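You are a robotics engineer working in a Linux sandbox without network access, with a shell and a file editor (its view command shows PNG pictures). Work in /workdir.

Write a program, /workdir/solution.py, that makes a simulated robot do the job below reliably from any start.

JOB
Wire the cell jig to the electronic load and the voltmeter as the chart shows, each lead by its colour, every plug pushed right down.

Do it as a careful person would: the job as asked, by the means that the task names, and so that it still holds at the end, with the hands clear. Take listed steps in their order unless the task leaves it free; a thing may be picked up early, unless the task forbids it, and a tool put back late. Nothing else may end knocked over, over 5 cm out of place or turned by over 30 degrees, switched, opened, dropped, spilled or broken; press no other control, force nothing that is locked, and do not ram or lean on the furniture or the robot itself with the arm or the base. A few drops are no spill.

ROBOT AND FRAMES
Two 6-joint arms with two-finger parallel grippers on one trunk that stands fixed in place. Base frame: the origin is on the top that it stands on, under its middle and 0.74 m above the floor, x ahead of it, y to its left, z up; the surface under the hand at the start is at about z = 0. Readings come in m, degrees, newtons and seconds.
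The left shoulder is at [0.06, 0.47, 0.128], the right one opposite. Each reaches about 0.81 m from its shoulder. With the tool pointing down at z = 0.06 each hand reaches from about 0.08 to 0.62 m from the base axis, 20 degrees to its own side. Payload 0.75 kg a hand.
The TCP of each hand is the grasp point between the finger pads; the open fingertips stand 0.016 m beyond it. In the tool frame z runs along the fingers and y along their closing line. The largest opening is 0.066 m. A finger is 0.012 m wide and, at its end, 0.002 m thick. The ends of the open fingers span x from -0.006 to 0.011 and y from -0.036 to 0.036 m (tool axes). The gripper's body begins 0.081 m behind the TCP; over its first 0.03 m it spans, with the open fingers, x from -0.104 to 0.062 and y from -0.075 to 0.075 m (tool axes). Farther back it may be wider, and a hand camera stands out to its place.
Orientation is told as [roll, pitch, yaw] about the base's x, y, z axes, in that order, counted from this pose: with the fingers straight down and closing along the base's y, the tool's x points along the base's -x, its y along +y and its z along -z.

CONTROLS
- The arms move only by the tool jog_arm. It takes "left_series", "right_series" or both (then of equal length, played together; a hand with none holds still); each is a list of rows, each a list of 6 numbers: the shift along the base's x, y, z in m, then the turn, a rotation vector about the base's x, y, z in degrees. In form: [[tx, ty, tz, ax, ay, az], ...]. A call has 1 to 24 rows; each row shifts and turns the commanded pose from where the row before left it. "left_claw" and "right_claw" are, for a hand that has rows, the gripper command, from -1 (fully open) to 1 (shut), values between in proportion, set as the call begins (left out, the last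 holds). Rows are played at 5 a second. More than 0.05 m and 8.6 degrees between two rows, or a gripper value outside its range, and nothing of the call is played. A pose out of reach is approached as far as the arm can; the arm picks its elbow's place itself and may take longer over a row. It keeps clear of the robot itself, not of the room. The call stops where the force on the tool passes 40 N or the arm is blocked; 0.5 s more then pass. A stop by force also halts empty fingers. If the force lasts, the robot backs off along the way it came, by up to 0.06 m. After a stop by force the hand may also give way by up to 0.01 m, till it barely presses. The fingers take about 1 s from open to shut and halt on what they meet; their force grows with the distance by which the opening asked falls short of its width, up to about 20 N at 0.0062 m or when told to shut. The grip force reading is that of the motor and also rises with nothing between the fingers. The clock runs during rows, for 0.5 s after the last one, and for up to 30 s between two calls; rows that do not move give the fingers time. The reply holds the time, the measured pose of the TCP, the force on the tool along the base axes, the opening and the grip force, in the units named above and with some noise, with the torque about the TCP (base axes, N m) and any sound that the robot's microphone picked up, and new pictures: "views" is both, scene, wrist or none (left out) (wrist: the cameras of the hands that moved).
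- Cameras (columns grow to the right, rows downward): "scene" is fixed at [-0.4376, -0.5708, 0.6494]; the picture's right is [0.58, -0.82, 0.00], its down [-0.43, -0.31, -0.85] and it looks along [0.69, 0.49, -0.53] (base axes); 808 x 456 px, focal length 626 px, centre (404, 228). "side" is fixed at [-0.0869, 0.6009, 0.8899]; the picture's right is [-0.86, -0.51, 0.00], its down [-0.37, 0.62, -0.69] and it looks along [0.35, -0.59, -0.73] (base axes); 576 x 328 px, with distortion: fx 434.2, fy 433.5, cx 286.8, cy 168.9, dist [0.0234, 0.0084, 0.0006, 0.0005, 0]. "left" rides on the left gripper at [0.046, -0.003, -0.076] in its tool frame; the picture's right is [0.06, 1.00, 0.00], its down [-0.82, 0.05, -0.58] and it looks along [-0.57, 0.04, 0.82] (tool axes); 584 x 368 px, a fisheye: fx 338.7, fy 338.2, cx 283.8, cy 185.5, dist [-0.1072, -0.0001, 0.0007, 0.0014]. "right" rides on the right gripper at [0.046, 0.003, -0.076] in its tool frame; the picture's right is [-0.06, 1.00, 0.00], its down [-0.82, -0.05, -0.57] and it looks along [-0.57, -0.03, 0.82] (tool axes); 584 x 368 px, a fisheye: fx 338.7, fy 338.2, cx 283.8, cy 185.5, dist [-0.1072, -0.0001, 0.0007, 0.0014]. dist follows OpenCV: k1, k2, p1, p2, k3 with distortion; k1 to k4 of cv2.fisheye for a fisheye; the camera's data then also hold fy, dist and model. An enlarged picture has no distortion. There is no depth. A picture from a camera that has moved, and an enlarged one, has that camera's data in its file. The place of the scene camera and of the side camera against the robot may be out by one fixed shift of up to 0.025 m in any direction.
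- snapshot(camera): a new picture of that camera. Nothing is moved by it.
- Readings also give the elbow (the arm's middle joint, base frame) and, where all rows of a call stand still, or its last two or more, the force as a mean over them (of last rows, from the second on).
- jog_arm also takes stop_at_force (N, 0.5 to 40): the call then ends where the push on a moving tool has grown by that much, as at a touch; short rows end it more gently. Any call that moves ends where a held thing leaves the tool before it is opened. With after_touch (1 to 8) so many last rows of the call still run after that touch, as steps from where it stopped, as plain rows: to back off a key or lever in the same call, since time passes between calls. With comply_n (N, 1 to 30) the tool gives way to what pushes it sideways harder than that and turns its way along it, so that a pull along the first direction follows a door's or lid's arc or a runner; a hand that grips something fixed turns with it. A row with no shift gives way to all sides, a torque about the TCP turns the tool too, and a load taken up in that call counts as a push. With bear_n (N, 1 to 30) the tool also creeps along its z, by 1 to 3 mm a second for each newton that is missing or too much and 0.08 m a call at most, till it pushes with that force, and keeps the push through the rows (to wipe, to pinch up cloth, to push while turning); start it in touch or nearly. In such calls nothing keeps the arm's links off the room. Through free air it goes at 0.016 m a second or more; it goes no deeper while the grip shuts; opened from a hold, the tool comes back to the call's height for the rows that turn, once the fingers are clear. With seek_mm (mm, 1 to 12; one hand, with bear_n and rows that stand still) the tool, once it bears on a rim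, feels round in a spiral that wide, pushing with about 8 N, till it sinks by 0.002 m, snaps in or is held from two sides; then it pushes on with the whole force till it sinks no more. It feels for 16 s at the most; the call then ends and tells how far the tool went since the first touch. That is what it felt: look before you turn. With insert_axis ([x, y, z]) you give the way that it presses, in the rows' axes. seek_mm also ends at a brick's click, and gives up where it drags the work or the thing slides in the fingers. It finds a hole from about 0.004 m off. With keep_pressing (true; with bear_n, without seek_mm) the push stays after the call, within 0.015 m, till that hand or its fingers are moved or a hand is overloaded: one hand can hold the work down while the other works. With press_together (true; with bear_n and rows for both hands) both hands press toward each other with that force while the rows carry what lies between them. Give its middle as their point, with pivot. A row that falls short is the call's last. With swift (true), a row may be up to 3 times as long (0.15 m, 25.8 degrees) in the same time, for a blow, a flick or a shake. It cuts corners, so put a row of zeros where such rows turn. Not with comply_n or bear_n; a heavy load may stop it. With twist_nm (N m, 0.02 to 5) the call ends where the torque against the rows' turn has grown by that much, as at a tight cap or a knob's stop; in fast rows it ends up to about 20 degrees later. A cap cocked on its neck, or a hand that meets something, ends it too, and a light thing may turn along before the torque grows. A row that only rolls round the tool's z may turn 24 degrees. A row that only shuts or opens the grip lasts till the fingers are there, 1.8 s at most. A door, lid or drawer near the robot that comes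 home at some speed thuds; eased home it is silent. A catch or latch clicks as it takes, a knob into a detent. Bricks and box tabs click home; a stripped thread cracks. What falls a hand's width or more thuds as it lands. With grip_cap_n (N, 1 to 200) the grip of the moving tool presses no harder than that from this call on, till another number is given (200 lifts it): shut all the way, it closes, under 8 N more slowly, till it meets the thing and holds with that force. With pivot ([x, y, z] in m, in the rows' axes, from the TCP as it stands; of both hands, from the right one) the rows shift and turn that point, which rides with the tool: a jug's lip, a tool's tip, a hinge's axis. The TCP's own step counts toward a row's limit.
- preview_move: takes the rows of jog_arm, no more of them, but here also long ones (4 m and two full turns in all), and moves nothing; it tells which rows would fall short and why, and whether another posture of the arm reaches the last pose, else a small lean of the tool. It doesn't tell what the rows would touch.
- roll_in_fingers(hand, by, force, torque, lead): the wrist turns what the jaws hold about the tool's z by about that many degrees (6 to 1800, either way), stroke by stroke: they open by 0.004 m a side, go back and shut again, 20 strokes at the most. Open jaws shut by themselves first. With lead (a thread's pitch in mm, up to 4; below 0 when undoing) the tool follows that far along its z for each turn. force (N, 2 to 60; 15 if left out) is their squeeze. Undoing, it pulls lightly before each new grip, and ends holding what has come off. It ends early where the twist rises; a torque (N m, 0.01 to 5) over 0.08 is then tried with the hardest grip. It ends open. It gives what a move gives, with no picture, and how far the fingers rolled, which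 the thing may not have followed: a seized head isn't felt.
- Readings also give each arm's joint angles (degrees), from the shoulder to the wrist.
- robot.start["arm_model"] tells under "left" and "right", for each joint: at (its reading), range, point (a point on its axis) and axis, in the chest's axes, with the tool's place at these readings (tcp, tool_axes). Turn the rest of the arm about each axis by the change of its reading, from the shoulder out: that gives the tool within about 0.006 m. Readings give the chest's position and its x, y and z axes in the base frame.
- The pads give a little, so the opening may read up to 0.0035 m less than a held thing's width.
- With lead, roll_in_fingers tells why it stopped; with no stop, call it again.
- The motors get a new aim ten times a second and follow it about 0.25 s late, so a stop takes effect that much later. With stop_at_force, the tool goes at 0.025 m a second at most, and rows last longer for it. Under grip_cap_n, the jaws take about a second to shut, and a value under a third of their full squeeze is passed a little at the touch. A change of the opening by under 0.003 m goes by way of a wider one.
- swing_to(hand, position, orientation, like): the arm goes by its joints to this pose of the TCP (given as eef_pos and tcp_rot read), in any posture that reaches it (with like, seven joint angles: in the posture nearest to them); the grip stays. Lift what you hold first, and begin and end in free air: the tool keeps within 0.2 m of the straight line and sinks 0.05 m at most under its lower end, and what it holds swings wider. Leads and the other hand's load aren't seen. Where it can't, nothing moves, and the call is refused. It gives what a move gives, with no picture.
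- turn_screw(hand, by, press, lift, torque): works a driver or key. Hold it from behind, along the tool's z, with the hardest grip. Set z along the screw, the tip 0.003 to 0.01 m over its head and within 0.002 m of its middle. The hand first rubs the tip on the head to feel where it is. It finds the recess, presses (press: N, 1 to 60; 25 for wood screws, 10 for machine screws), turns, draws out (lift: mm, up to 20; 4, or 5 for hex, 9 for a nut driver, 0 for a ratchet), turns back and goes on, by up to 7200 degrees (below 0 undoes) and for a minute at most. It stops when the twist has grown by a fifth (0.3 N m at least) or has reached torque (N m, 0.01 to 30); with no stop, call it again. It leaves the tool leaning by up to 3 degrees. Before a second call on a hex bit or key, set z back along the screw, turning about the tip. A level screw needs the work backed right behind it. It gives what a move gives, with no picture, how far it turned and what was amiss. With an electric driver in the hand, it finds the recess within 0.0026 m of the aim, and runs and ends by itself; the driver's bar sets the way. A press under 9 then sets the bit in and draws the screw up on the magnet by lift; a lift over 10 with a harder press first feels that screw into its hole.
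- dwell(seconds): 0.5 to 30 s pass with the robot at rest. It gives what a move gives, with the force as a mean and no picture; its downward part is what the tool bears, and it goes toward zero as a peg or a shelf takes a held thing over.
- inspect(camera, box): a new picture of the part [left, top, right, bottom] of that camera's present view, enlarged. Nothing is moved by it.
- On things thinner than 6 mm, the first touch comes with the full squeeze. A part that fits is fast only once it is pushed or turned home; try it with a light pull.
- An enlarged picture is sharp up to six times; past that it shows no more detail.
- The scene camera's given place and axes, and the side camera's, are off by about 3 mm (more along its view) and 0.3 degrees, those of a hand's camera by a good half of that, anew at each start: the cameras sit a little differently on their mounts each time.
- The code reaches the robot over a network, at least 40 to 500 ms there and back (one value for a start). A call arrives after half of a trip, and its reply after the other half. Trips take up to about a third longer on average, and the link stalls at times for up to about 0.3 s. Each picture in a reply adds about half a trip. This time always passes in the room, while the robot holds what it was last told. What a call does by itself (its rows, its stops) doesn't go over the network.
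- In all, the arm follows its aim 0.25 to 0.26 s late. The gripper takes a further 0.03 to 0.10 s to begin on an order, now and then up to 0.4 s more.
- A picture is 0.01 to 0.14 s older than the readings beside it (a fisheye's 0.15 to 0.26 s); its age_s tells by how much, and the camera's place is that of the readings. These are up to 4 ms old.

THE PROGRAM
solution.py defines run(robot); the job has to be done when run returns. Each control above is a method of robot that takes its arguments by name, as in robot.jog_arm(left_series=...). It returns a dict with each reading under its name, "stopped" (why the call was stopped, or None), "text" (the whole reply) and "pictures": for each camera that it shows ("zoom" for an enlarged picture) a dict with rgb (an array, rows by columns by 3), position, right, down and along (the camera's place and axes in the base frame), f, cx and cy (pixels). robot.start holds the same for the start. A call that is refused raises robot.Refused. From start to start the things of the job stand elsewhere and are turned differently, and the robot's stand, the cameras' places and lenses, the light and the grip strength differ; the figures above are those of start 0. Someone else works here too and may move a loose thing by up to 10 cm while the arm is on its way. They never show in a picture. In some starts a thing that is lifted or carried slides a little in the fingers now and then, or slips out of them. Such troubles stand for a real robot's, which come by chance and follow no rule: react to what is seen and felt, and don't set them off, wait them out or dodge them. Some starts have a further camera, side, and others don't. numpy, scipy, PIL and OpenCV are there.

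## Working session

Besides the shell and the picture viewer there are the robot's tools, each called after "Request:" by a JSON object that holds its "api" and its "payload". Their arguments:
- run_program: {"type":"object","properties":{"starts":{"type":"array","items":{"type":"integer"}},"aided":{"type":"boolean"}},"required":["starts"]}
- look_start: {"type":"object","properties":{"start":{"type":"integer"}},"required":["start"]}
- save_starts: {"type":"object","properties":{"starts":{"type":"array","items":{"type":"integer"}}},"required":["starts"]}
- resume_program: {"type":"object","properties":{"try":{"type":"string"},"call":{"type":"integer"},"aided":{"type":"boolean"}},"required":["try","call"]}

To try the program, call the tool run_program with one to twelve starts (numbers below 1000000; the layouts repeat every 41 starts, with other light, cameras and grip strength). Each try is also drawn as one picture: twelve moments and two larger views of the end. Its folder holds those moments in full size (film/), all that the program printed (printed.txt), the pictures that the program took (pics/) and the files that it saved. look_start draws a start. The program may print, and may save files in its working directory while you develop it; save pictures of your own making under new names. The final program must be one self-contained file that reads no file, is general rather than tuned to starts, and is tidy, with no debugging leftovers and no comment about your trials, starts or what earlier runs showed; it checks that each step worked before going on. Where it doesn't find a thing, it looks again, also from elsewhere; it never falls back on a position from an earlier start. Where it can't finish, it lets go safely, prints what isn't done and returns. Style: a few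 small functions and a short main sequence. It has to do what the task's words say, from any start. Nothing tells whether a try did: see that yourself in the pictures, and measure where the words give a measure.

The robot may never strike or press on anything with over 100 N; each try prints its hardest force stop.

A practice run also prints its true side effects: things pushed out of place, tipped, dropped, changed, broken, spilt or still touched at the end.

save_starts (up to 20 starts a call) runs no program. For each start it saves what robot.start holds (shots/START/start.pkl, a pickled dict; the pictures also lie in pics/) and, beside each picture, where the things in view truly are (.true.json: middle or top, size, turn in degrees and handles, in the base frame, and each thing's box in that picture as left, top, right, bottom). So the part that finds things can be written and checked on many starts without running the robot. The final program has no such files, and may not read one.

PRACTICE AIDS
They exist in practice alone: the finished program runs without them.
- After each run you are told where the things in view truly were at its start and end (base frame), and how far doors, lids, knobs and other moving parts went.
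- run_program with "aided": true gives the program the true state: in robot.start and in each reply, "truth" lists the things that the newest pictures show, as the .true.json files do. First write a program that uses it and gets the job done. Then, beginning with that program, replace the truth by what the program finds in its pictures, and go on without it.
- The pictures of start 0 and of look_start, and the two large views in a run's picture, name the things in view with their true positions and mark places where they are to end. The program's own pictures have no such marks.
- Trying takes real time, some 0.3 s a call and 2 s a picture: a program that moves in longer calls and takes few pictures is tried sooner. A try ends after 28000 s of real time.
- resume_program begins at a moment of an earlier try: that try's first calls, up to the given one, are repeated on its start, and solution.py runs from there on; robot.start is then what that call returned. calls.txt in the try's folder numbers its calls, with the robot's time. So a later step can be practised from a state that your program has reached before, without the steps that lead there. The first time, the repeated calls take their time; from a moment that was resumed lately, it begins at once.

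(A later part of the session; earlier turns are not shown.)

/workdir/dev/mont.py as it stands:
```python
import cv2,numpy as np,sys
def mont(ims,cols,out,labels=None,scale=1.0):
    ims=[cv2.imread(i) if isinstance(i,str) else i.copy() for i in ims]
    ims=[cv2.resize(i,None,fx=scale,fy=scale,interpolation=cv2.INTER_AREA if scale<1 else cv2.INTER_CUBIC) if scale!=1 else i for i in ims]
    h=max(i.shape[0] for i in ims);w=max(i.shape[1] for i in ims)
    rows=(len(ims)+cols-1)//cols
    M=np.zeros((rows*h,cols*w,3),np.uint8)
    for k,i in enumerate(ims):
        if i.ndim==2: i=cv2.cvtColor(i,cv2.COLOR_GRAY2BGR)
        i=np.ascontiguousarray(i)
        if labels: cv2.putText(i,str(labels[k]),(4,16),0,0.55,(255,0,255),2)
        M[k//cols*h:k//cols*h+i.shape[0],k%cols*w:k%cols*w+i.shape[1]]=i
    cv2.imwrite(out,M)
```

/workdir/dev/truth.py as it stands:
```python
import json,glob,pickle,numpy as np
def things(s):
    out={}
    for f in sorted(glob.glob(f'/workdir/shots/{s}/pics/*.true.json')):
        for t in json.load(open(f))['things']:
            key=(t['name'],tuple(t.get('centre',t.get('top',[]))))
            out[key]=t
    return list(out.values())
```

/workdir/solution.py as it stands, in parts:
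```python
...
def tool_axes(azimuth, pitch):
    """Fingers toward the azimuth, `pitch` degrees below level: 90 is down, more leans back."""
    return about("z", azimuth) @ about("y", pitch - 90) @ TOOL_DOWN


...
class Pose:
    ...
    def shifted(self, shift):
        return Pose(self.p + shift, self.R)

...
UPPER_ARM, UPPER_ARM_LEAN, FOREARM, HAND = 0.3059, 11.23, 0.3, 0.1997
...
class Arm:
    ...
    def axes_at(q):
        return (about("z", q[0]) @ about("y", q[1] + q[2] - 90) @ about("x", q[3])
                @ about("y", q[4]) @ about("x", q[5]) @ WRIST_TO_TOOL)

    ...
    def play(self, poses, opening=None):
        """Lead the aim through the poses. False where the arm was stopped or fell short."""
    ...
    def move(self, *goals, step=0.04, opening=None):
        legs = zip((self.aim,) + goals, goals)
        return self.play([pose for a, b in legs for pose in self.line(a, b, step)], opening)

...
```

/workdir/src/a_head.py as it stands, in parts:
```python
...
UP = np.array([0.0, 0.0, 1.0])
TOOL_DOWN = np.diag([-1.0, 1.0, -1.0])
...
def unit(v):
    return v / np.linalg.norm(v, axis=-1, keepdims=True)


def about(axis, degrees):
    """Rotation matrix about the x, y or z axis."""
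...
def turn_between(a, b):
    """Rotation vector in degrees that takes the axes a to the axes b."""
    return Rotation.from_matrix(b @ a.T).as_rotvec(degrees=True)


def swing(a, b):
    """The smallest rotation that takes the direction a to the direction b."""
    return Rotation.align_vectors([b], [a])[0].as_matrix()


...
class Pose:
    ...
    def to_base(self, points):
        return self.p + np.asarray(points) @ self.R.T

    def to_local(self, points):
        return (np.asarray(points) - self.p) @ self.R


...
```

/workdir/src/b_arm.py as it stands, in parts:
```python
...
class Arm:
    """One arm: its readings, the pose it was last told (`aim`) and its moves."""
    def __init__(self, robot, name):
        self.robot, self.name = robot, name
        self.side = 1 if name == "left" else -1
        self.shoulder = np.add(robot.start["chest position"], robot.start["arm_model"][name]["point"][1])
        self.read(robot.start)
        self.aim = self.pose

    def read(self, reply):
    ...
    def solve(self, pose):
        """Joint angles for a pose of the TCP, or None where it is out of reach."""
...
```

View /workdir/dev/v/a.png

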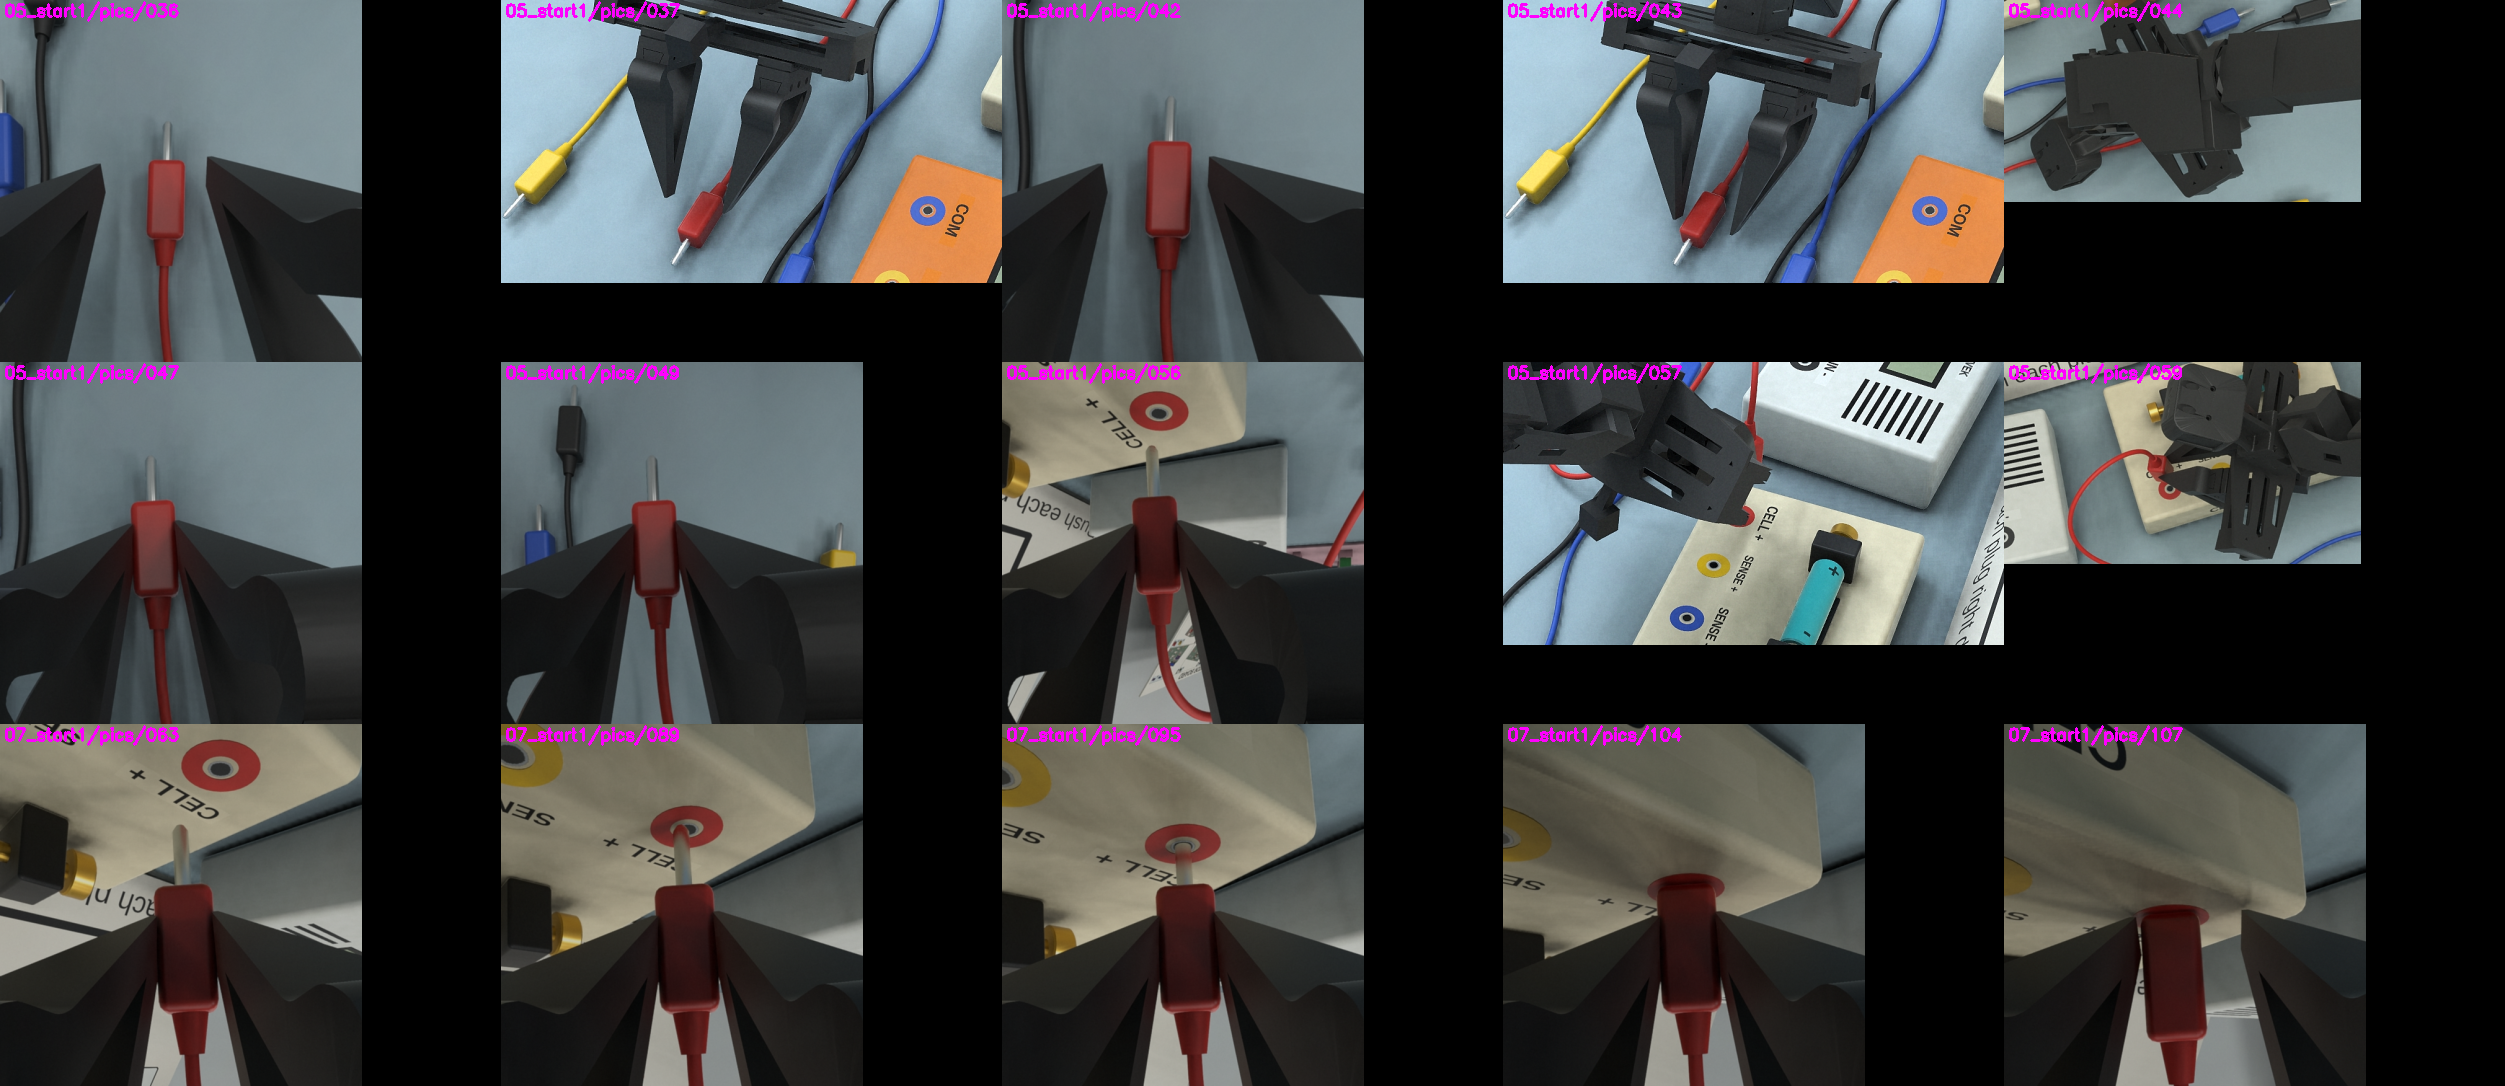

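```bash
cd /workdir && cat > src/c_sight.py <<'EOF'
# ---------------------------------------------------------------- sight

# Plug frame: origin in the middle of the body, x toward the pin, z up when it lies on the bench.
BODY, ROUNDING = np.array([0.030, 0.0139, 0.0139]), 0.0024
TIP, TIP_RADIUS, PIN_RADIUS = 0.032, 0.0016, 0.002
BOOT_END, BOOT_RADII = 0.0253, (0.0045, 0.003)
RING_RADIUS = 0.0096


class View:
    """A picture without distortion, and the pose of the camera that took it."""

    def __init__(self, picture):
        self.rgb = picture["rgb"].astype(np.float32)
        self.f, self.centre = picture["f"], np.array([picture["cx"], picture["cy"]]) - 0.5
        axes = Rotation.from_matrix(np.transpose([picture[k] for k in ("right", "down", "along")]))
        self.eye = Pose(np.array(picture["position"]), axes.as_matrix())

    def pixel(self, points):
        local = self.eye.to_local(points)
        return local[..., :2] / np.maximum(local[..., 2:], 1e-3) * self.f + self.centre

    def holds(self, pixels):
        return np.all((pixels > 2) & (pixels < np.array(self.rgb.shape[1::-1]) - 3), axis=-1)

    def sample(self, pixels):
        columns, rows = np.moveaxis(pixels.astype(np.float32), -1, 0)
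        return cv2.remap(self.rgb, columns, rows, cv2.INTER_CUBIC, borderMode=cv2.BORDER_REPLICATE).clip(0)


def tone(rgb, colour):
    """Grows with the likeness to a lead's colour; its differences hardly depend on the light."""
    r, g, b = np.moveaxis(np.log(rgb + 8), -1, 0)
    if colour == "red":
        return r - g - 0.5 * np.maximum(g - b, 0)
    if colour == "yellow":
        return g - b - 2 * np.maximum(r - g - 0.2, 0)
    if colour == "blue":
        return b - (r + g) / 2
    return -np.maximum(np.maximum(r, g), b)


def circle(radius, count):
    angles = np.linspace(0, 2 * np.pi, count, endpoint=False)
    return radius * np.c_[np.cos(angles), np.sin(angles), np.zeros(count)]


class RingShape:
    """The coloured ring round a socket."""
    inside, outside, headings = circle(0.007, 12), circle(0.0125, 12), [0]

    @staticmethod
    def outline(eye):
        """Points of the outline as seen from the eye, their outward normals, and which are bare metal."""
        points = circle(RING_RADIUS, 90)
        return points, unit(np.cross(np.cross(UP, points), eye - points)), np.zeros(90, bool)


class PlugShape:
    """A banana plug: pin, rounded body and tapered boot."""
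    inside = np.array([(x, y, 0) for x in (-11, -4, 4, 11) for y in (-4, 4)] + [(x, 0, 0) for x in (-18, -20, -22, -24)]) / 1000
    outside = np.array([(x, s * y, 0) for x, y in ((-25, 9), (-11, 12), (0, 12), (11, 12), (20, 3), (23, 2)) for s in (-1, 1)]) / 1000
    headings = range(0, 360, 10)

    @staticmethod
    def body_outline(eye):
        corners = np.array(list(itertools.product((-1, 1), repeat=3))) * (BODY / 2 - ROUNDING)
        seen = (corners - eye) @ swing(UP, -eye)
        starts = corners[cv2.convexHull((seen[:, :2] / seen[:, 2:]).astype(np.float32), returnPoints=False)[:, 0]]
        ends = np.roll(starts, -1, axis=0)
        normals = unit(np.cross(starts - eye, ends - eye))
        normals *= np.sign(normals @ eye)[:, None]
        for a, b, normal, following in zip(starts, ends, normals, np.roll(normals, -1, axis=0)):
            for t in middles(np.linalg.norm(np.cross(b - a, unit(eye))) / 0.0008):
                yield a + t * (b - a) + ROUNDING * normal, normal
            for t in middles(3 * np.linalg.norm(following - normal)):
                between = unit(normal + t * (following - normal))
                yield b + ROUNDING * between, between

    @classmethod
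    def outline(cls, eye):
        axis, near = np.array([1.0, 0, 0]), unit(eye * [0, 1, 1])
        side = np.cross(axis, near)
        marks = [(point, normal, False) for point, normal in cls.body_outline(eye)
                 if abs(point @ side) > 1.1 * (PIN_RADIUS if normal[0] > 0 else BOOT_RADII[0])]
        for out in (-side, side):
            a, b = out * BOOT_RADII[0] - axis * BODY[0] / 2, out * BOOT_RADII[1] - axis * BOOT_END
            normal = unit(np.cross(a - eye, b - eye))
            marks += [(a + t * (b - a), normal * np.sign(normal @ out), False) for t in np.linspace(0.3, 0.85, 5)]
            for angle in (0.9, 1.0, 1.1):
                rim = BOOT_RADII[1] * (np.sin(angle) * out + np.cos(angle) * np.sign(eye[0] + BOOT_END) * near)
                marks.append((rim - axis * BOOT_END, unit(np.cross(side, eye - rim + axis * BOOT_END)), False))
            marks += [(axis * x + out * PIN_RADIUS, out, True) for x in np.linspace(0.021, 0.029, 5)]
        ball = axis * (TIP - TIP_RADIUS)
        for angle in np.linspace(-0.8, 0.8, 9):
            normal = np.cos(angle) * unit(np.cross(side, ball - eye)) + np.sin(angle) * side
            marks.append((ball + TIP_RADIUS * normal, normal, True))
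        return map(np.array, zip(*marks))


def middles(count):
    """The middles of so many equal parts of 0..1."""
    return (np.arange(int(count)) + 0.5) / max(int(count), 1)


def match(view, shape, colour, plane, span):
    """Poses in a plane, up to `span` from its origin, where the picture has the shape's colour pattern."""
    cell = 0.0015
    steps = np.arange(-span - 0.03, span + 0.03, cell)
    grid = plane.to_base(np.stack(np.meshgrid(steps, steps, [0], indexing="ij"), axis=-1)[:, :, 0])
    pixels = view.pixel(grid)
    tones = cv2.GaussianBlur(tone(view.sample(pixels), colour), (0, 0), 0.6)
    usable = view.holds(pixels) & (np.linalg.norm(grid - plane.p, axis=-1) < span)
    relief = cv2.morphologyEx(tones, cv2.MORPH_TOPHAT, np.ones((17, 17), np.uint8))
    cells = np.argwhere(usable & (cv2.blur(relief, (9, 9)) > 0.12))
    scores = np.zeros(tones.shape + (len(shape.headings),))
    for k, angle in enumerate(shape.headings):
        inside, outside = (ndimage.map_coordinates(tones, (cells[:, None] + (points @ about("z", angle).T)[:, :2] / cell).T, order=1)
                           for points in (shape.inside, shape.outside))
        contrast = np.sort(inside, axis=0)[:4].mean(axis=0) - np.sort(outside, axis=0)[-4:].mean(axis=0)
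        scores[cells[:, 0], cells[:, 1], k] = contrast
    best = scores.max(axis=2)
    peaks = np.argwhere((best > 0.15) & (best == ndimage.maximum_filter(best, 17)))
    return [(Pose(grid[i, j], plane.R @ about("z", shape.headings[scores[i, j].argmax()])), best[i, j]) for i, j in peaks]


def edge_offsets(view, points, normals, metal, colour, reach):
    """How far outside each outline point the picture has its edge, where it has one; and pixels per metre."""
    pixels, across = view.pixel(points), (normals @ view.eye.R)[:, :2]
    scale = view.f / (view.eye.to_local(points)[:, 2] * np.linalg.norm(across, axis=1))
    across = unit(across)[:, None]
    half = int(2 * np.clip(reach * np.median(scale), 2.5, 60))
    steps = np.arange(-half - 6, half + 7) / 2
    line = pixels[:, None] + steps[:, None] * across
    profile = np.mean([view.sample(line + k * across[..., ::-1] * [-1, 1]) for k in (-1, 0, 1)], axis=0)
    tones, steps = tone(profile, colour), steps[6:-6]
    drop = np.where(metal[:, None], 0.4, tones[:, :-12] - tones[:, 12:]).clip(0, 0.4)
    slope = np.linalg.norm(ndimage.gaussian_filter1d(profile, 2, axis=1, order=1), axis=2)
    before, here, after = slope[:, 5:-7], slope[:, 6:-6], slope[:, 7:-5]
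    peak = (here >= before) & (here > after)
    score = peak * here * drop / (profile.mean(axis=2)[:, 6:-6] + 20) * np.exp(-2 * (steps / half) ** 2)
    i, j = np.arange(len(points)), score.argmax(axis=1)
    offsets = steps[j] + 0.25 * (before - after)[i, j] / np.minimum((before - 2 * here + after)[i, j], -1e-6)
    behind = profile[i, j + 12].max(axis=1)
    found = (peak[i, j] & (drop[i, j] > 0.15) & (here[i, j] > 1) & view.holds(pixels)
             & (behind > 0.4 * np.percentile(behind, 80) + 12))
    return np.where(found, offsets / scale, 0), found, np.median(scale)


def fit(view, shape, colour, guess, slack):
    """Lay the shape's outline on the picture's edges; `slack` is how far it may turn about its axes, in degrees.

    Gives the pose and the share of the outline that agrees with the picture.
    """
    pose, prior = guess, np.diag(np.r_[[0.02] * 3, np.radians(slack)] ** -2.0)
    for reach in (0.003, 0.002, 0.001, 0.0005, 0, 0):
        points, normals, metal = shape.outline(pose.to_local(view.eye.p))
        offsets, found, scale = edge_offsets(view, pose.to_base(points), normals @ pose.R.T, metal, colour, reach)
        noise, weights = max(reach / 4, 0.5 / scale, 0.00008), found.astype(float)
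        slopes = np.c_[normals, np.cross(points, normals)]
        back = np.r_[0, 0, 0, np.radians(turn_between(pose.R, guess.R)) @ pose.R]
        for _ in range(5):
            weighted = slopes.T * weights / (2 * noise) ** 2
            step = np.linalg.solve(weighted @ slopes + prior, weighted @ offsets + prior @ back)
            weights = found / (1 + ((offsets - slopes @ step) / noise) ** 2)
        pose = pose @ Pose(step[:3], Rotation.from_rotvec(step[3:]).as_matrix())
    return pose, weights.mean()


EOF
cat > dev/S.py <<'EOF'
import glob,json,cv2,numpy as np
np.set_printoptions(precision=4, suppress=True, linewidth=200)
for _f in sorted(glob.glob('/workdir/src/[a-y]_*.py')): exec(compile(open(_f).read(),_f,'exec'))
def load(path):
    d=json.load(open(path.replace('.png','.json'))); d['rgb']=cv2.imread(path)[...,::-1]; return View(d)
BGR=dict(red=(0,0,255),yellow=(0,255,255),blue=(255,80,0),black=(255,255,255))
def draw(im,v,shape,pose,col=(0,255,0),k=1):
    X,N,m=shape.outline(pose.to_local(v.eye.p))
    for q in v.pixel(pose.to_base(X)):
        if abs(q).max()<5000: cv2.circle(im,tuple(np.round(((q+.5)*k-.5)*16).astype(int).tolist()),10,col,-1,cv2.LINE_AA,4)
EOF
cd dev && cat > t1.py <<'EOF'
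from S import *
from truth import things
import time
for s in (0,4,6,9,14,23,26,39):
    T=things(s)
    for f in sorted(glob.glob(f'../runs/008_start{s}/pics/*zoom.png')):
        v=load(f); out=[]; t0=time.time()
        for c in BGR:
            tr=np.array([t['centre'] for t in T if t['name']==c+' banana plug'])
            for g,sc in match(v,PlugShape,c,Pose(np.r_[0.22,v.eye.p[1],0.007],np.eye(3)),0.35):
                p,q=fit(v,PlugShape,c,g,(3,5,30))
                d=np.linalg.norm(tr-g.p,axis=1).min()
                out.append(f"{c[:3]}{'' if d<0.04 else '!'} {sc:.2f}/{q:.2f} z{p.p[2]*1000:.0f}")
        print(s,f[-12:-9],'%.1fs'%(time.time()-t0),' | '.join(out))
EOF
python t1.py
```

```text
0 004 1.3s red 0.83/0.83 z0 | red! 0.45/0.44 z-21 | red! 0.24/0.26 z-97 | yel 0.80/0.87 z-27 | yel! 0.19/0.15 z-2 | blu 0.34/0.48 z-7 | bla! 0.55/0.27 z26 | bla! 0.18/0.34 z14 | bla! 0.32/0.29 z-19 | bla! 0.30/0.65 z-54 | bla! 0.20/0.43 z-6
0 006 1.3s red 0.43/0.17 z-20 | red 0.94/0.88 z0 | yel 0.91/0.88 z-18 | blu 0.52/0.79 z-6 | bla 0.39/0.79 z-5 | bla! 0.19/0.38 z60 | bla! 0.21/0.53 z102 | bla! 0.15/0.11 z-33
0 009 1.4s red 0.78/0.71 z-30 | yel 0.75/0.77 z-29 | blu! 0.41/0.37 z26 | blu 0.61/0.60 z-21 | bla! 0.25/0.26 z4 | bla! 0.44/0.28 z-9 | bla 0.52/0.84 z4 | bla! 0.56/0.39 z28 | bla! 0.55/0.29 z12 | bla! 0.16/0.11 z-11
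0 011 1.4s red 0.88/0.84 z-7 | red! 0.18/0.07 z16 | yel 0.94/0.82 z-26 | yel 0.32/0.24 z5 | blu 0.62/0.84 z-5 | blu! 0.15/0.34 z52 | bla! 0.55/0.32 z31 | bla! 0.50/0.44 z23 | bla! 0.26/0.27 z-12 | bla! 0.20/0.37 z-8
4 003 1.2s red 0.91/0.85 z10 | red! 0.28/0.20 z-17 | yel! 0.66/0.10 z18 | yel! 0.15/0.27 z6 | blu 0.53/0.67 z2 | bla 0.43/0.75 z35 | bla! 0.17/0.36 z31 | bla! 0.37/0.64 z-39 | bla! 0.20/0.33 z-45
4 006 1.5s red 0.61/0.19 z-36 | red 1.00/0.89 z10 | red! 0.34/0.12 z47 | yel! 0.26/0.57 z-17 | yel! 0.34/0.15 z-23 | blu! 0.16/0.21 z-20 | blu 0.54/0.78 z-1 | blu! 0.20/0.32 z46 | blu! 0.17/0.39 z-47 | bla 0.43/0.90 z11 | bla! 0.15/0.34 z13 | bla! 0.40/0.28 z3 | bla! 0.20/0.21 z-5
4 008 1.4s red 0.86/0.56 z-5 | yel 0.92/0.76 z-7 | yel! 0.23/0.16 z-41 | yel! 0.30/0.09 z-0 | blu 0.23/0.17 z-5 | blu 0.55/0.72 z9 | blu! 0.16/0.32 z35 | blu! 0.17/0.31 z19 | bla 0.46/0.89 z6 | bla! 0.35/0.36 z1 | bla! 0.18/0.24 z-9
4 010 1.8s red 0.92/0.80 z3 | yel 0.47/0.18 z-21 | yel 1.15/0.62 z-29 | yel! 0.34/0.19 z-27 | yel! 0.26/0.23 z-32 | blu 0.65/0.69 z-14 | blu 0.61/0.69 z-1 | blu! 0.16/0.34 z49 | blu! 0.19/0.36 z-5 | bla! 0.53/0.31 z-2 | bla! 0.60/0.31 z-2 | bla! 0.19/0.25 z-19 | bla! 0.22/0.18 z-34
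6 003 1.2s red 0.97/0.86 z-4 | red! 0.15/0.08 z17 | yel 0.91/0.70 z-20 | blu 0.57/0.82 z5 | bla 0.45/0.73 z7 | bla! 0.18/0.29 z37 | bla! 0.31/0.34 z49 | bla! 0.31/0.29 z41
6 006 1.4s yel 0.90/0.80 z-12 | blu 0.58/0.86 z6 | bla! 0.17/0.32 z34 | bla! 0.18/0.41 z-51 | bla! 0.28/0.30 z31 | bla! 0.60/0.38 z35 | bla! 0.57/0.36 z33 | bla! 0.50/0.44 z29
6 008 1.0s yel 0.87/0.84 z-12 | blu 0.58/0.78 z2 | bla 0.58/0.83 z-1
6 010 1.4s red 0.91/0.86 z-1 | yel 1.00/0.88 z-13 | yel 0.54/0.30 z10 | blu 0.59/0.76 z6 | bla! 0.15/0.29 z17 | bla 0.48/0.87 z2 | bla! 0.18/0.42 z62 | bla! 0.17/0.40 z56 | bla! 0.53/0.19 z4 | bla! 0.61/0.42 z18 | bla! 0.38/0.38 z41
9 003 1.6s red 0.89/0.77 z6 | red! 0.17/0.21 z-3 | red! 0.16/0.32 z11 | yel 0.82/0.83 z-21 | blu 0.39/0.35 z-38 | blu 0.58/0.90 z16 | bla! 0.49/0.26 z5 | bla 0.23/0.57 z16 | bla! 0.19/0.36 z16 | bla! 0.15/0.29 z-1 | bla! 0.31/0.30 z-25 | bla! 0.16/0.23 z-29 | bla! 0.35/0.32 z-24 | bla! 0.45/0.21 z6 | bla! 0.26/0.25 z-52
9 006 1.9s red 1.06/0.84 z-8 | red 1.04/0.87 z4 | red! 0.20/0.08 z8 | yel 0.64/0.49 z-23 | yel 1.01/0.75 z-18 | bla 0.39/0.70 z10 | bla! 0.18/0.30 z30 | bla! 0.22/0.26 z6 | bla! 0.53/0.39 z79 | bla! 0.16/0.23 z-5 | bla! 0.60/0.47 z47 | bla! 0.23/0.32 z6 | bla! 0.44/0.34 z-22 | bla! 0.15/0.30 z-81 | bla! 0.18/0.22 z39 | bla! 0.42/0.22 z-20 | bla! 0.38/0.20 z-51
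9 008 1.0s red 0.85/0.73 z-19 | yel 0.82/0.71 z-18 | bla 0.45/0.88 z-5
9 010 1.5s red 0.89/0.76 z-12 | yel 0.96/0.69 z-11 | yel! 0.30/0.15 z-18 | blu 0.52/0.82 z-10 | bla 0.49/0.87 z7 | bla! 0.16/0.28 z27 | bla! 0.54/0.32 z2 | bla! 0.16/0.30 z1
14 003 1.6s red 0.91/0.78 z-2 | yel 0.80/0.76 z-9 | yel! 0.27/0.36 z-35 | blu 0.55/0.74 z5 | blu 0.23/0.12 z16 | blu! 0.18/0.33 z67 | blu! 0.17/0.30 z63 | bla! 0.16/0.39 z-2 | bla! 0.44/0.36 z9 | bla! 0.30/0.22 z21 | bla! 0.16/0.26 z-13 | bla! 0.17/0.27 z-92 | bla! 0.21/0.21 z-30
14 006 1.8s red 1.04/0.85 z-3 | red 1.01/0.80 z-5 | yel 0.48/0.21 z-55 | yel 1.03/0.58 z-24 | yel! 0.33/0.13 z-24 | blu 0.63/0.90 z-1 | blu! 0.18/0.38 z68 | blu! 0.18/0.31 z45 | bla! 0.16/0.39 z6 | bla 0.69/0.68 z12 | bla! 0.18/0.25 z-8 | bla! 0.54/0.39 z4 | bla! 0.68/0.33 z11 | bla! 0.16/0.33 z-11 | bla! 0.22/0.26 z-71 | bla! 0.21/0.41 z-17
14 008 0.8s red 0.87/0.69 z-2 | yel 0.83/0.52 z-3 | blu 0.55/0.85 z11
14 010 1.1s red 0.84/0.75 z-12 | yel 0.88/0.52 z7 | yel! 0.18/0.37 z12 | blu 0.50/0.63 z14 | bla 0.53/0.88 z-1 | bla! 0.54/0.36 z-4
23 003 1.0s red 0.89/0.88 z-4 | red! 0.43/0.36 z-5 | yel 1.03/0.78 z-4 | blu 0.60/0.80 z7 | bla! 0.16/0.25 z-14 | bla! 0.21/0.64 z-12 | bla! 0.37/0.42 z-4
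23 006 1.2s red 0.29/0.15 z15 | red 0.92/0.89 z5 | yel 0.95/0.83 z-18 | blu 0.58/0.80 z1 | bla 0.55/0.85 z-3 | bla! 0.38/0.62 z-57 | bla! 0.37/0.39 z17
23 008 1.3s red 0.90/0.82 z6 | yel 0.16/0.25 z7 | yel 1.04/0.74 z-17 | blu 0.59/0.87 z6 | bla! 0.19/0.36 z34 | bla! 0.25/0.38 z16 | bla! 0.59/0.29 z57 | bla! 0.47/0.30 z24 | bla! 0.58/0.59 z15
23 010 1.3s red 0.96/0.81 z1 | yel 1.17/0.77 z-25 | yel 0.34/0.46 z-11 | bla 0.57/0.89 z5 | bla! 0.21/0.38 z50 | bla! 0.23/0.45 z34 | bla! 0.62/0.46 z26 | bla! 0.65/0.51 z32 | bla! 0.65/0.59 z20
26 003 1.0s red 0.86/0.80 z3 | red! 0.47/0.32 z-26 | yel 0.78/0.78 z-22 | blu 0.55/0.84 z7 | bla 0.45/0.78 z3 | bla! 0.33/0.61 z-26 | bla! 0.28/0.37 z-29 | bla! 0.31/0.45 z-45
26 005 1.1s red 0.95/0.84 z-5 | yel 0.78/0.80 z-25 | blu 0.59/0.87 z2 | bla! 0.17/0.35 z43 | bla 0.45/0.66 z1 | bla! 0.48/0.36 z34
26 008 0.9s red 0.84/0.84 z-1 | yel! 0.85/0.69 z-30 | blu 0.55/0.81 z9 | bla 0.58/0.83 z-3 | bla! 0.53/0.41 z8
26 010 1.2s red 0.89/0.88 z-3 | yel! 1.08/0.84 z4 | blu! 0.57/0.78 z0 | bla! 0.16/0.38 z-9 | bla! 0.67/0.75 z-16 | bla 0.15/0.54 z52 | bla! 0.17/0.36 z23 | bla! 0.61/0.47 z7 | bla! 0.59/0.54 z3
39 003 1.2s red 0.90/0.80 z-2 | red! 0.50/0.23 z-1 | yel 0.67/0.49 z-29 | blu 0.58/0.78 z7 | blu! 0.31/0.27 z3 | bla 0.52/0.83 z-1 | bla! 0.30/0.58 z-14 | bla! 0.27/0.61 z42 | bla! 0.29/0.52 z-41
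39 006 1.4s red 0.97/0.85 z1 | yel 0.86/0.64 z-1 | blu 0.57/0.85 z11 | blu! 0.21/0.28 z-9 | blu! 0.18/0.32 z22 | bla! 0.16/0.38 z-0 | bla 0.48/0.84 z-1 | bla! 0.17/0.53 z10 | bla! 0.18/0.34 z4 | bla! 0.20/0.30 z37 | bla! 0.48/0.33 z22 | bla! 0.49/0.39 z18 | bla! 0.16/0.14 z-40
39 008 1.2s red 0.85/0.86 z-9 | yel 1.01/0.86 z-16 | yel 0.20/0.16 z5 | blu 0.57/0.79 z10 | bla! 0.16/0.44 z0 | bla 0.41/0.85 z2 | bla! 0.18/0.35 z52 | bla! 0.28/0.36 z-32 | bla! 0.50/0.37 z21 | bla! 0.20/0.33 z9
39 010 1.3s red 0.89/0.87 z5 | yel 1.20/0.84 z-30 | blu 0.59/0.65 z8 | bla 0.16/0.26 z0 | bla! 0.17/0.57 z2 | bla! 0.30/0.36 z33 | bla! 0.26/0.40 z51 | bla! 0.55/0.46 z44 | bla! 0.48/0.31 z41 | bla! 0.53/0.50 z43 | bla! 0.62/0.46 z37
```

```bash
cd /workdir/dev && cat > t2.py <<'EOF'
from S import *
from mont import mont
ims=[];lab=[]
for s,n in ((0,'006'),(26,'010'),(4,'003'),(39,'003'),(14,'008'),(23,'008')):
    v=load(f'../runs/008_start{s}/pics/{n}_zoom.png'); K=4
    big=cv2.resize(v.rgb[...,::-1].astype(np.uint8),None,fx=K,fy=K,interpolation=cv2.INTER_CUBIC)
    for c in BGR:
        for g,sc in match(v,PlugShape,c,Pose(np.r_[0.22,v.eye.p[1],0.007],np.eye(3)),0.35):
            p,q=fit(v,PlugShape,c,g,(3,5,30))
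            if sc<0.27 or q<0.45: continue
            im=big.copy(); draw(im,v,PlugShape,p,k=K); u=(v.pixel(p.p)*K)
            ims.append(cv2.getRectSubPix(im,(280,150),tuple(u.tolist()))); lab.append(f'{s} {c[:3]} {sc:.2f}/{q:.2f} z{p.p[2]*1000:.0f}')
mont(ims,5,'v/a.png',lab)
EOF
python t2.py
```

```text
(no output)
```

View /workdir/dev/v/a.png

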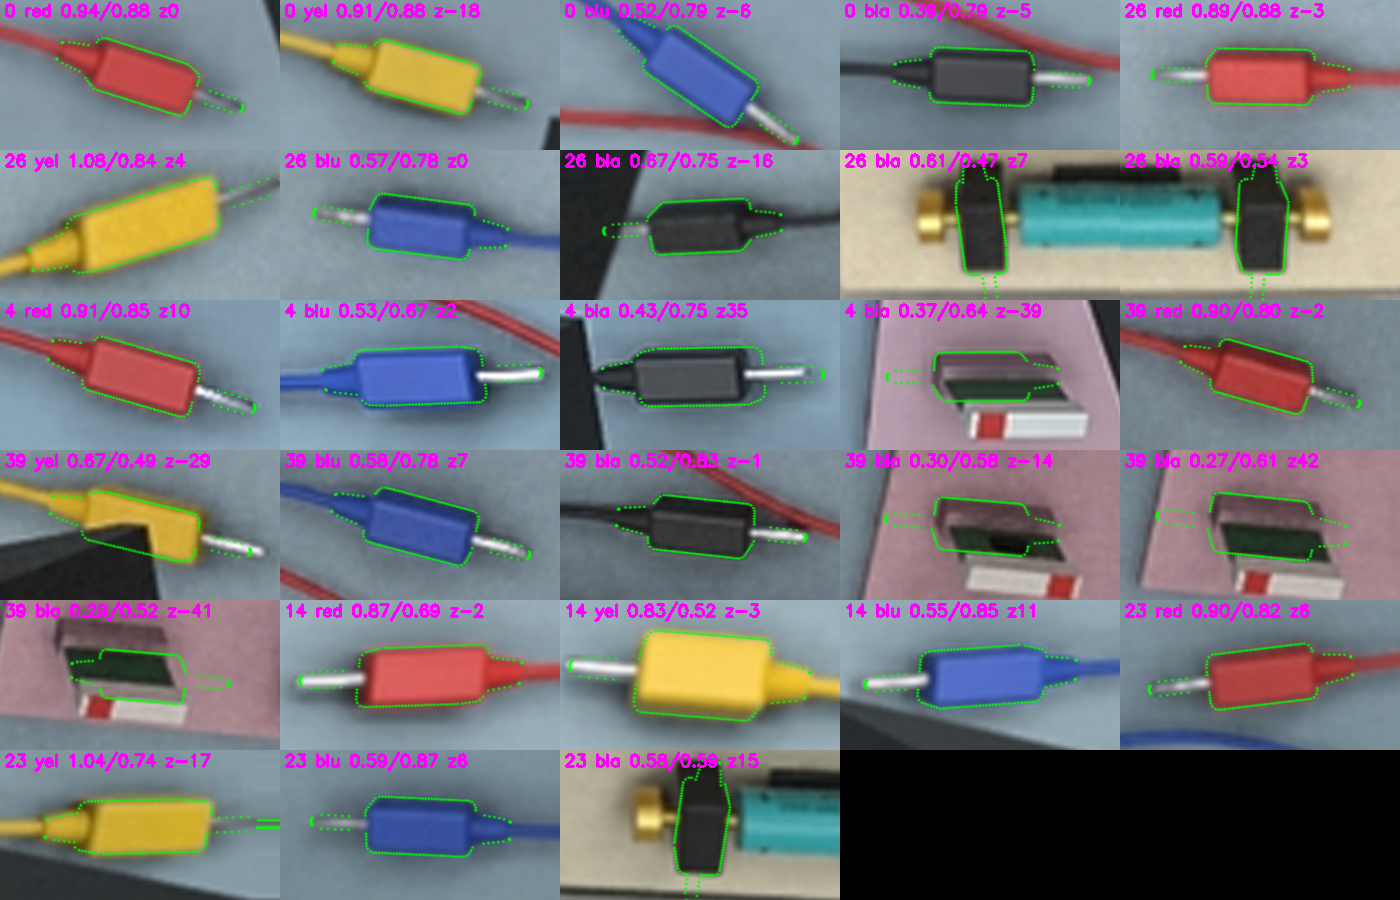

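```bash
cd /workdir/dev && cat > t3.py <<'EOF'
from S import *
import re,pickle
class R: start=pickle.load(open('../shots/1/start.pkl','rb'))
A=Arm(R,'right')
num=r'-?\d+\.?\d*(?:e-?\d+)?'
data=[]
for run in('005','006','007'):
    L=open(f'../runs/{run}_start1/log.txt').read().split('\n'); prev=None
    for a,b in zip(L,L[1:]):
        if a.startswith('  err') and b.startswith('go'):
            e=np.array(re.findall(num,a),float); br=re.findall(r'\[(.*?)\]',b); p=np.array(eval(br[0])); Rm=Rotation.from_euler('xyz',eval(br[1]),degrees=True).as_matrix()@TOOL_DOWN
            q=A.solve(Pose(p,Rm)); c=A.solve(Pose(p-e[:3]/1000,Rotation.from_rotvec(-e[3:],degrees=True).as_matrix()@Rm))
            j=np.delete(eval(br[3]),2)
            if q is None or c is None or abs(q-j).max()>3: continue
            if prev is not None: data.append(np.r_[q-prev,c-q])
            prev=q
D=np.array(data); print(len(D))
import matplotlib; matplotlib.use('Agg'); import matplotlib.pyplot as P
f,ax=P.subplots(2,3,figsize=(13,7))
for j,a in enumerate(ax.flat): a.plot(np.arcsinh(D[:,j]/.3),D[:,6+j],'.'); a.grid(); a.set_title(j)
P.savefig('v/a.png',dpi=80)
EOF
python t3.py
```

```text
58Traceback (most recent call last):
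  File "/workdir/dev/t3.py", line 18, in <module>
    import matplotlib; matplotlib.use('Agg'); import matplotlib.pyplot as P
    ^^^^^^^^^^^^^^^^^
ModuleNotFoundError: No module named 'matplotlib'
```

View /workdir/dev/v/a.png

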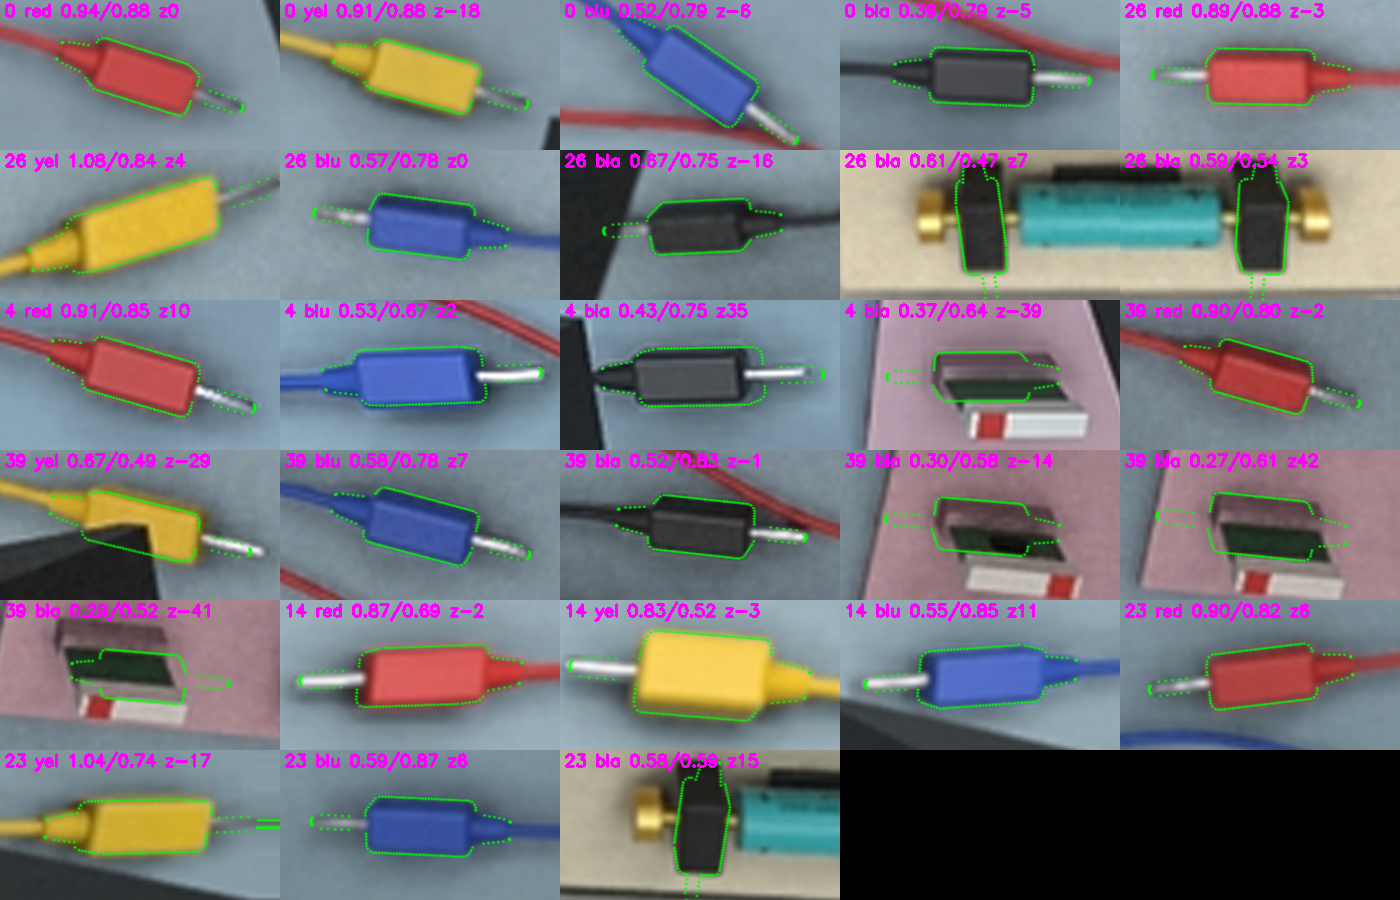

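```bash
cd /workdir && cat > dev/x1.py <<'EOF'
def fk(a,q):
    R=about('z',q[0])@about('y',q[1]); e=a.shoulder+R@[0.05955,0,0.3]; w=e+R@about('y',q[2]-90)@[0.3,0,0]; T=a.axes_at(q)
    return Pose(w+HAND*T[:,2],T)
def run(robot):
    np.set_printoptions(precision=2, suppress=True, linewidth=200)
    f=open('log.txt','w')
    L,Rr=A=[Arm(robot,'left'),Arm(robot,'right')]
    T={t['name']:t for t in robot.start['truth']}
    look=lambda y:Pose(np.array([0.17,y,0.34]),tool_axes(0,106))
    for a in A: a.move(look(a.side*0.3))
    J=np.array([t['centre'] for n,t in T.items() if 'jig' in n][0])
    for a,dy in ((L,0.2),(Rr,-0.21),(Rr,0),(L,0)):
        a.move(Pose(np.array([J[0]-0.04,J[1]+dy,0.19]),tool_axes(0,100))); a.look([100,0,468,368]); a.move(look(a.side*0.3))
    a=Rr; g=Pose(np.array([0.38,-0.05,0.13]),tool_axes(20,38)); a.move(g); q0=a.solve(g); print(q0,file=f)
    d=np.array([.2,.2,.2,.8,.6,.8])
    for k in list(range(0,9))+list(range(7,-9,-1))+list(range(-7,3)):
        a.play([fk(a,q0+k*d)]); print(k,a.solve(a.pose)-q0,q0+k*d-a.solve(a.pose),file=f)
    rng=np.random.default_rng(0)
    for amps in ([8,8,-6,-6,5,5,-4,-4,3,3,-2,-2,0],[9,-9,8,-7,6,-6,5,-5,4,-4,3,-3,2,0]):
        for i in range(7):
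            t=g.shifted(rng.uniform(-.008,.008,3)); q=a.solve(t)
            a.move(*[fk(a,q+k*d*[1,1,-1,.5,.5,-.5]) for k in amps]); print('dither',(a.pose.p-t.p)*1000,q-a.solve(a.pose),file=f)
    f.close()
EOF
cat src/[a-c]_*.py dev/x1.py > solution.py
```

```text
(no output)
```

Request:
{"api": "run_program", "payload": {"starts": [0,1], "aided": true}}

```text
start 0: the program crashed; ended at 5 s after 2 calls; force stops 0; side effects: none; picture: runs/009_start0/film.png
truly, at the start (base frame, m): red test lead middle [0.198, -0.003, 0.004]; red banana plug middle [0.243, 0.216, 0.007], turned -69.0 degrees; red banana plug middle [0.14, -0.218, 0.007], turned 117.0 degrees; black test lead middle [0.235, -0.12, 0.003]; black banana plug middle [0.235, 0.103, 0.007], turned -178.0 degrees; black banana plug middle [0.235, -0.344, 0.007], turned -119.0 degrees; yellow test lead middle [0.126, -0.009, 0.003]; yellow banana plug middle [0.167, 0.21, 0.007], turned -108.0 degrees; yellow banana plug middle [0.085, -0.229, 0.007], turned -109.0 degrees; blue test lead middle [0.178, -0.166, 0.003]; blue banana plug middle [0.194, 0.043, 0.007], turned 154.0 degrees; blue banana plug middle [0.166, -0.379, 0.007], turned 152.0 degrees; red clock module middle [0.345, 0.413, 0.016], turned 90.0 degrees; monitor board leaflet middle [0.517, 0.605, 0.133], turned -90.0 degrees; blue relay middle [0.283, 0.413, 0.024], turned -90.0 degrees; bench voltmeter middle [0.342, -0.34, 0.02], turned -90.0 degrees
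truly, at the end (base frame, m): red test lead middle [0.198, -0.003, 0.004]; red banana plug middle [0.243, 0.216, 0.007], turned -69.0 degrees; red banana plug middle [0.14, -0.218, 0.007], turned 117.0 degrees; black test lead middle [0.235, -0.12, 0.003]; black banana plug middle [0.235, 0.103, 0.007], turned -178.0 degrees; black banana plug middle [0.235, -0.344, 0.007], turned -119.0 degrees; yellow test lead middle [0.126, -0.009, 0.003]; yellow banana plug middle [0.167, 0.21, 0.007], turned -108.0 degrees; yellow banana plug middle [0.085, -0.229, 0.007], turned -109.0 degrees; blue test lead middle [0.178, -0.166, 0.003]; blue banana plug middle [0.194, 0.043, 0.007], turned 154.0 degrees; blue banana plug middle [0.166, -0.379, 0.007], turned 152.0 degrees; green terminal plug middle [0.225, 0.333, 0.019], turned -90.0 degrees; cell sensing card middle [0.283, 0.333, 0.026], turned -90.0 degrees; silver knob middle [0.16, 0.373, 0.014], turned 90.0 degrees; yellow blade fuse middle [0.225, 0.413, 0.018], turned -90.0 degrees
Traceback (most recent call last):
  File "solution.py", line 348, in run
    J=np.array([t['centre'] for n,t in T.items() if 'jig' in n][0])
               ~~~~~~~~~~~~~~~~~~~~~~~~~~~~~~~~~~~~~~~~~~~~~~~~^^^
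IndexError: list index out of range

start 1: the program ran to its end; ended at 101 s after 64 calls; force stops 0; side effects: none; picture: runs/009_start1/film.png
truly, at the start (base frame, m): red test lead middle [0.257, -0.024, 0.003]; red banana plug middle [0.254, 0.2, 0.007], turned -97.0 degrees; red banana plug middle [0.26, -0.247, 0.007], turned -98.0 degrees; black test lead middle [0.306, -0.119, 0.003]; black banana plug middle [0.322, 0.099, 0.011], turned -133.0 degrees; black banana plug middle [0.314, -0.34, 0.007], turned 161.0 degrees; yellow test lead middle [0.181, -0.034, 0.003]; yellow banana plug middle [0.203, 0.188, 0.007], turned -103.0 degrees; yellow banana plug middle [0.159, -0.257, 0.007], turned -104.0 degrees; blue test lead middle [0.318, -0.042, 0.004]; blue banana plug middle [0.317, 0.181, 0.007], turned -89.0 degrees; blue banana plug middle [0.327, -0.264, 0.007], turned 115.0 degrees; electronic load middle [0.44, 0.2, 0.023], turned -95.0 degrees; cell test jig middle [0.442, -0.025, 0.029], turned -90.0 degrees; bench voltmeter middle [0.428, -0.233, 0.02], turned -88.0 degrees; wiring chart middle [0.631, -0.007, 0.133], turned -90.0 degrees
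truly, at the end (base frame, m): red test lead middle [0.257, -0.024, 0.003]; red banana plug middle [0.254, 0.2, 0.007], turned -97.0 degrees; red banana plug middle [0.26, -0.247, 0.007], turned -98.0 degrees; black test lead middle [0.306, -0.119, 0.003]; black banana plug middle [0.322, 0.099, 0.011], turned -133.0 degrees; black banana plug middle [0.314, -0.34, 0.007], turned 161.0 degrees; yellow test lead middle [0.181, -0.034, 0.003]; yellow banana plug middle [0.203, 0.188, 0.007], turned -103.0 degrees; yellow banana plug middle [0.159, -0.257, 0.007], turned -104.0 degrees; blue test lead middle [0.318, -0.042, 0.004]; blue banana plug middle [0.317, 0.181, 0.007], turned -89.0 degrees; blue banana plug middle [0.327, -0.264, 0.007], turned 115.0 degrees; cell test jig middle [0.442, -0.025, 0.029], turned -90.0 degrees; bench voltmeter middle [0.428, -0.233, 0.02], turned -88.0 degrees; wiring chart middle [0.631, -0.007, 0.133], turned -90.0 degrees; electronic load middle [0.44, 0.2, 0.023], turned -95.0 degrees
```

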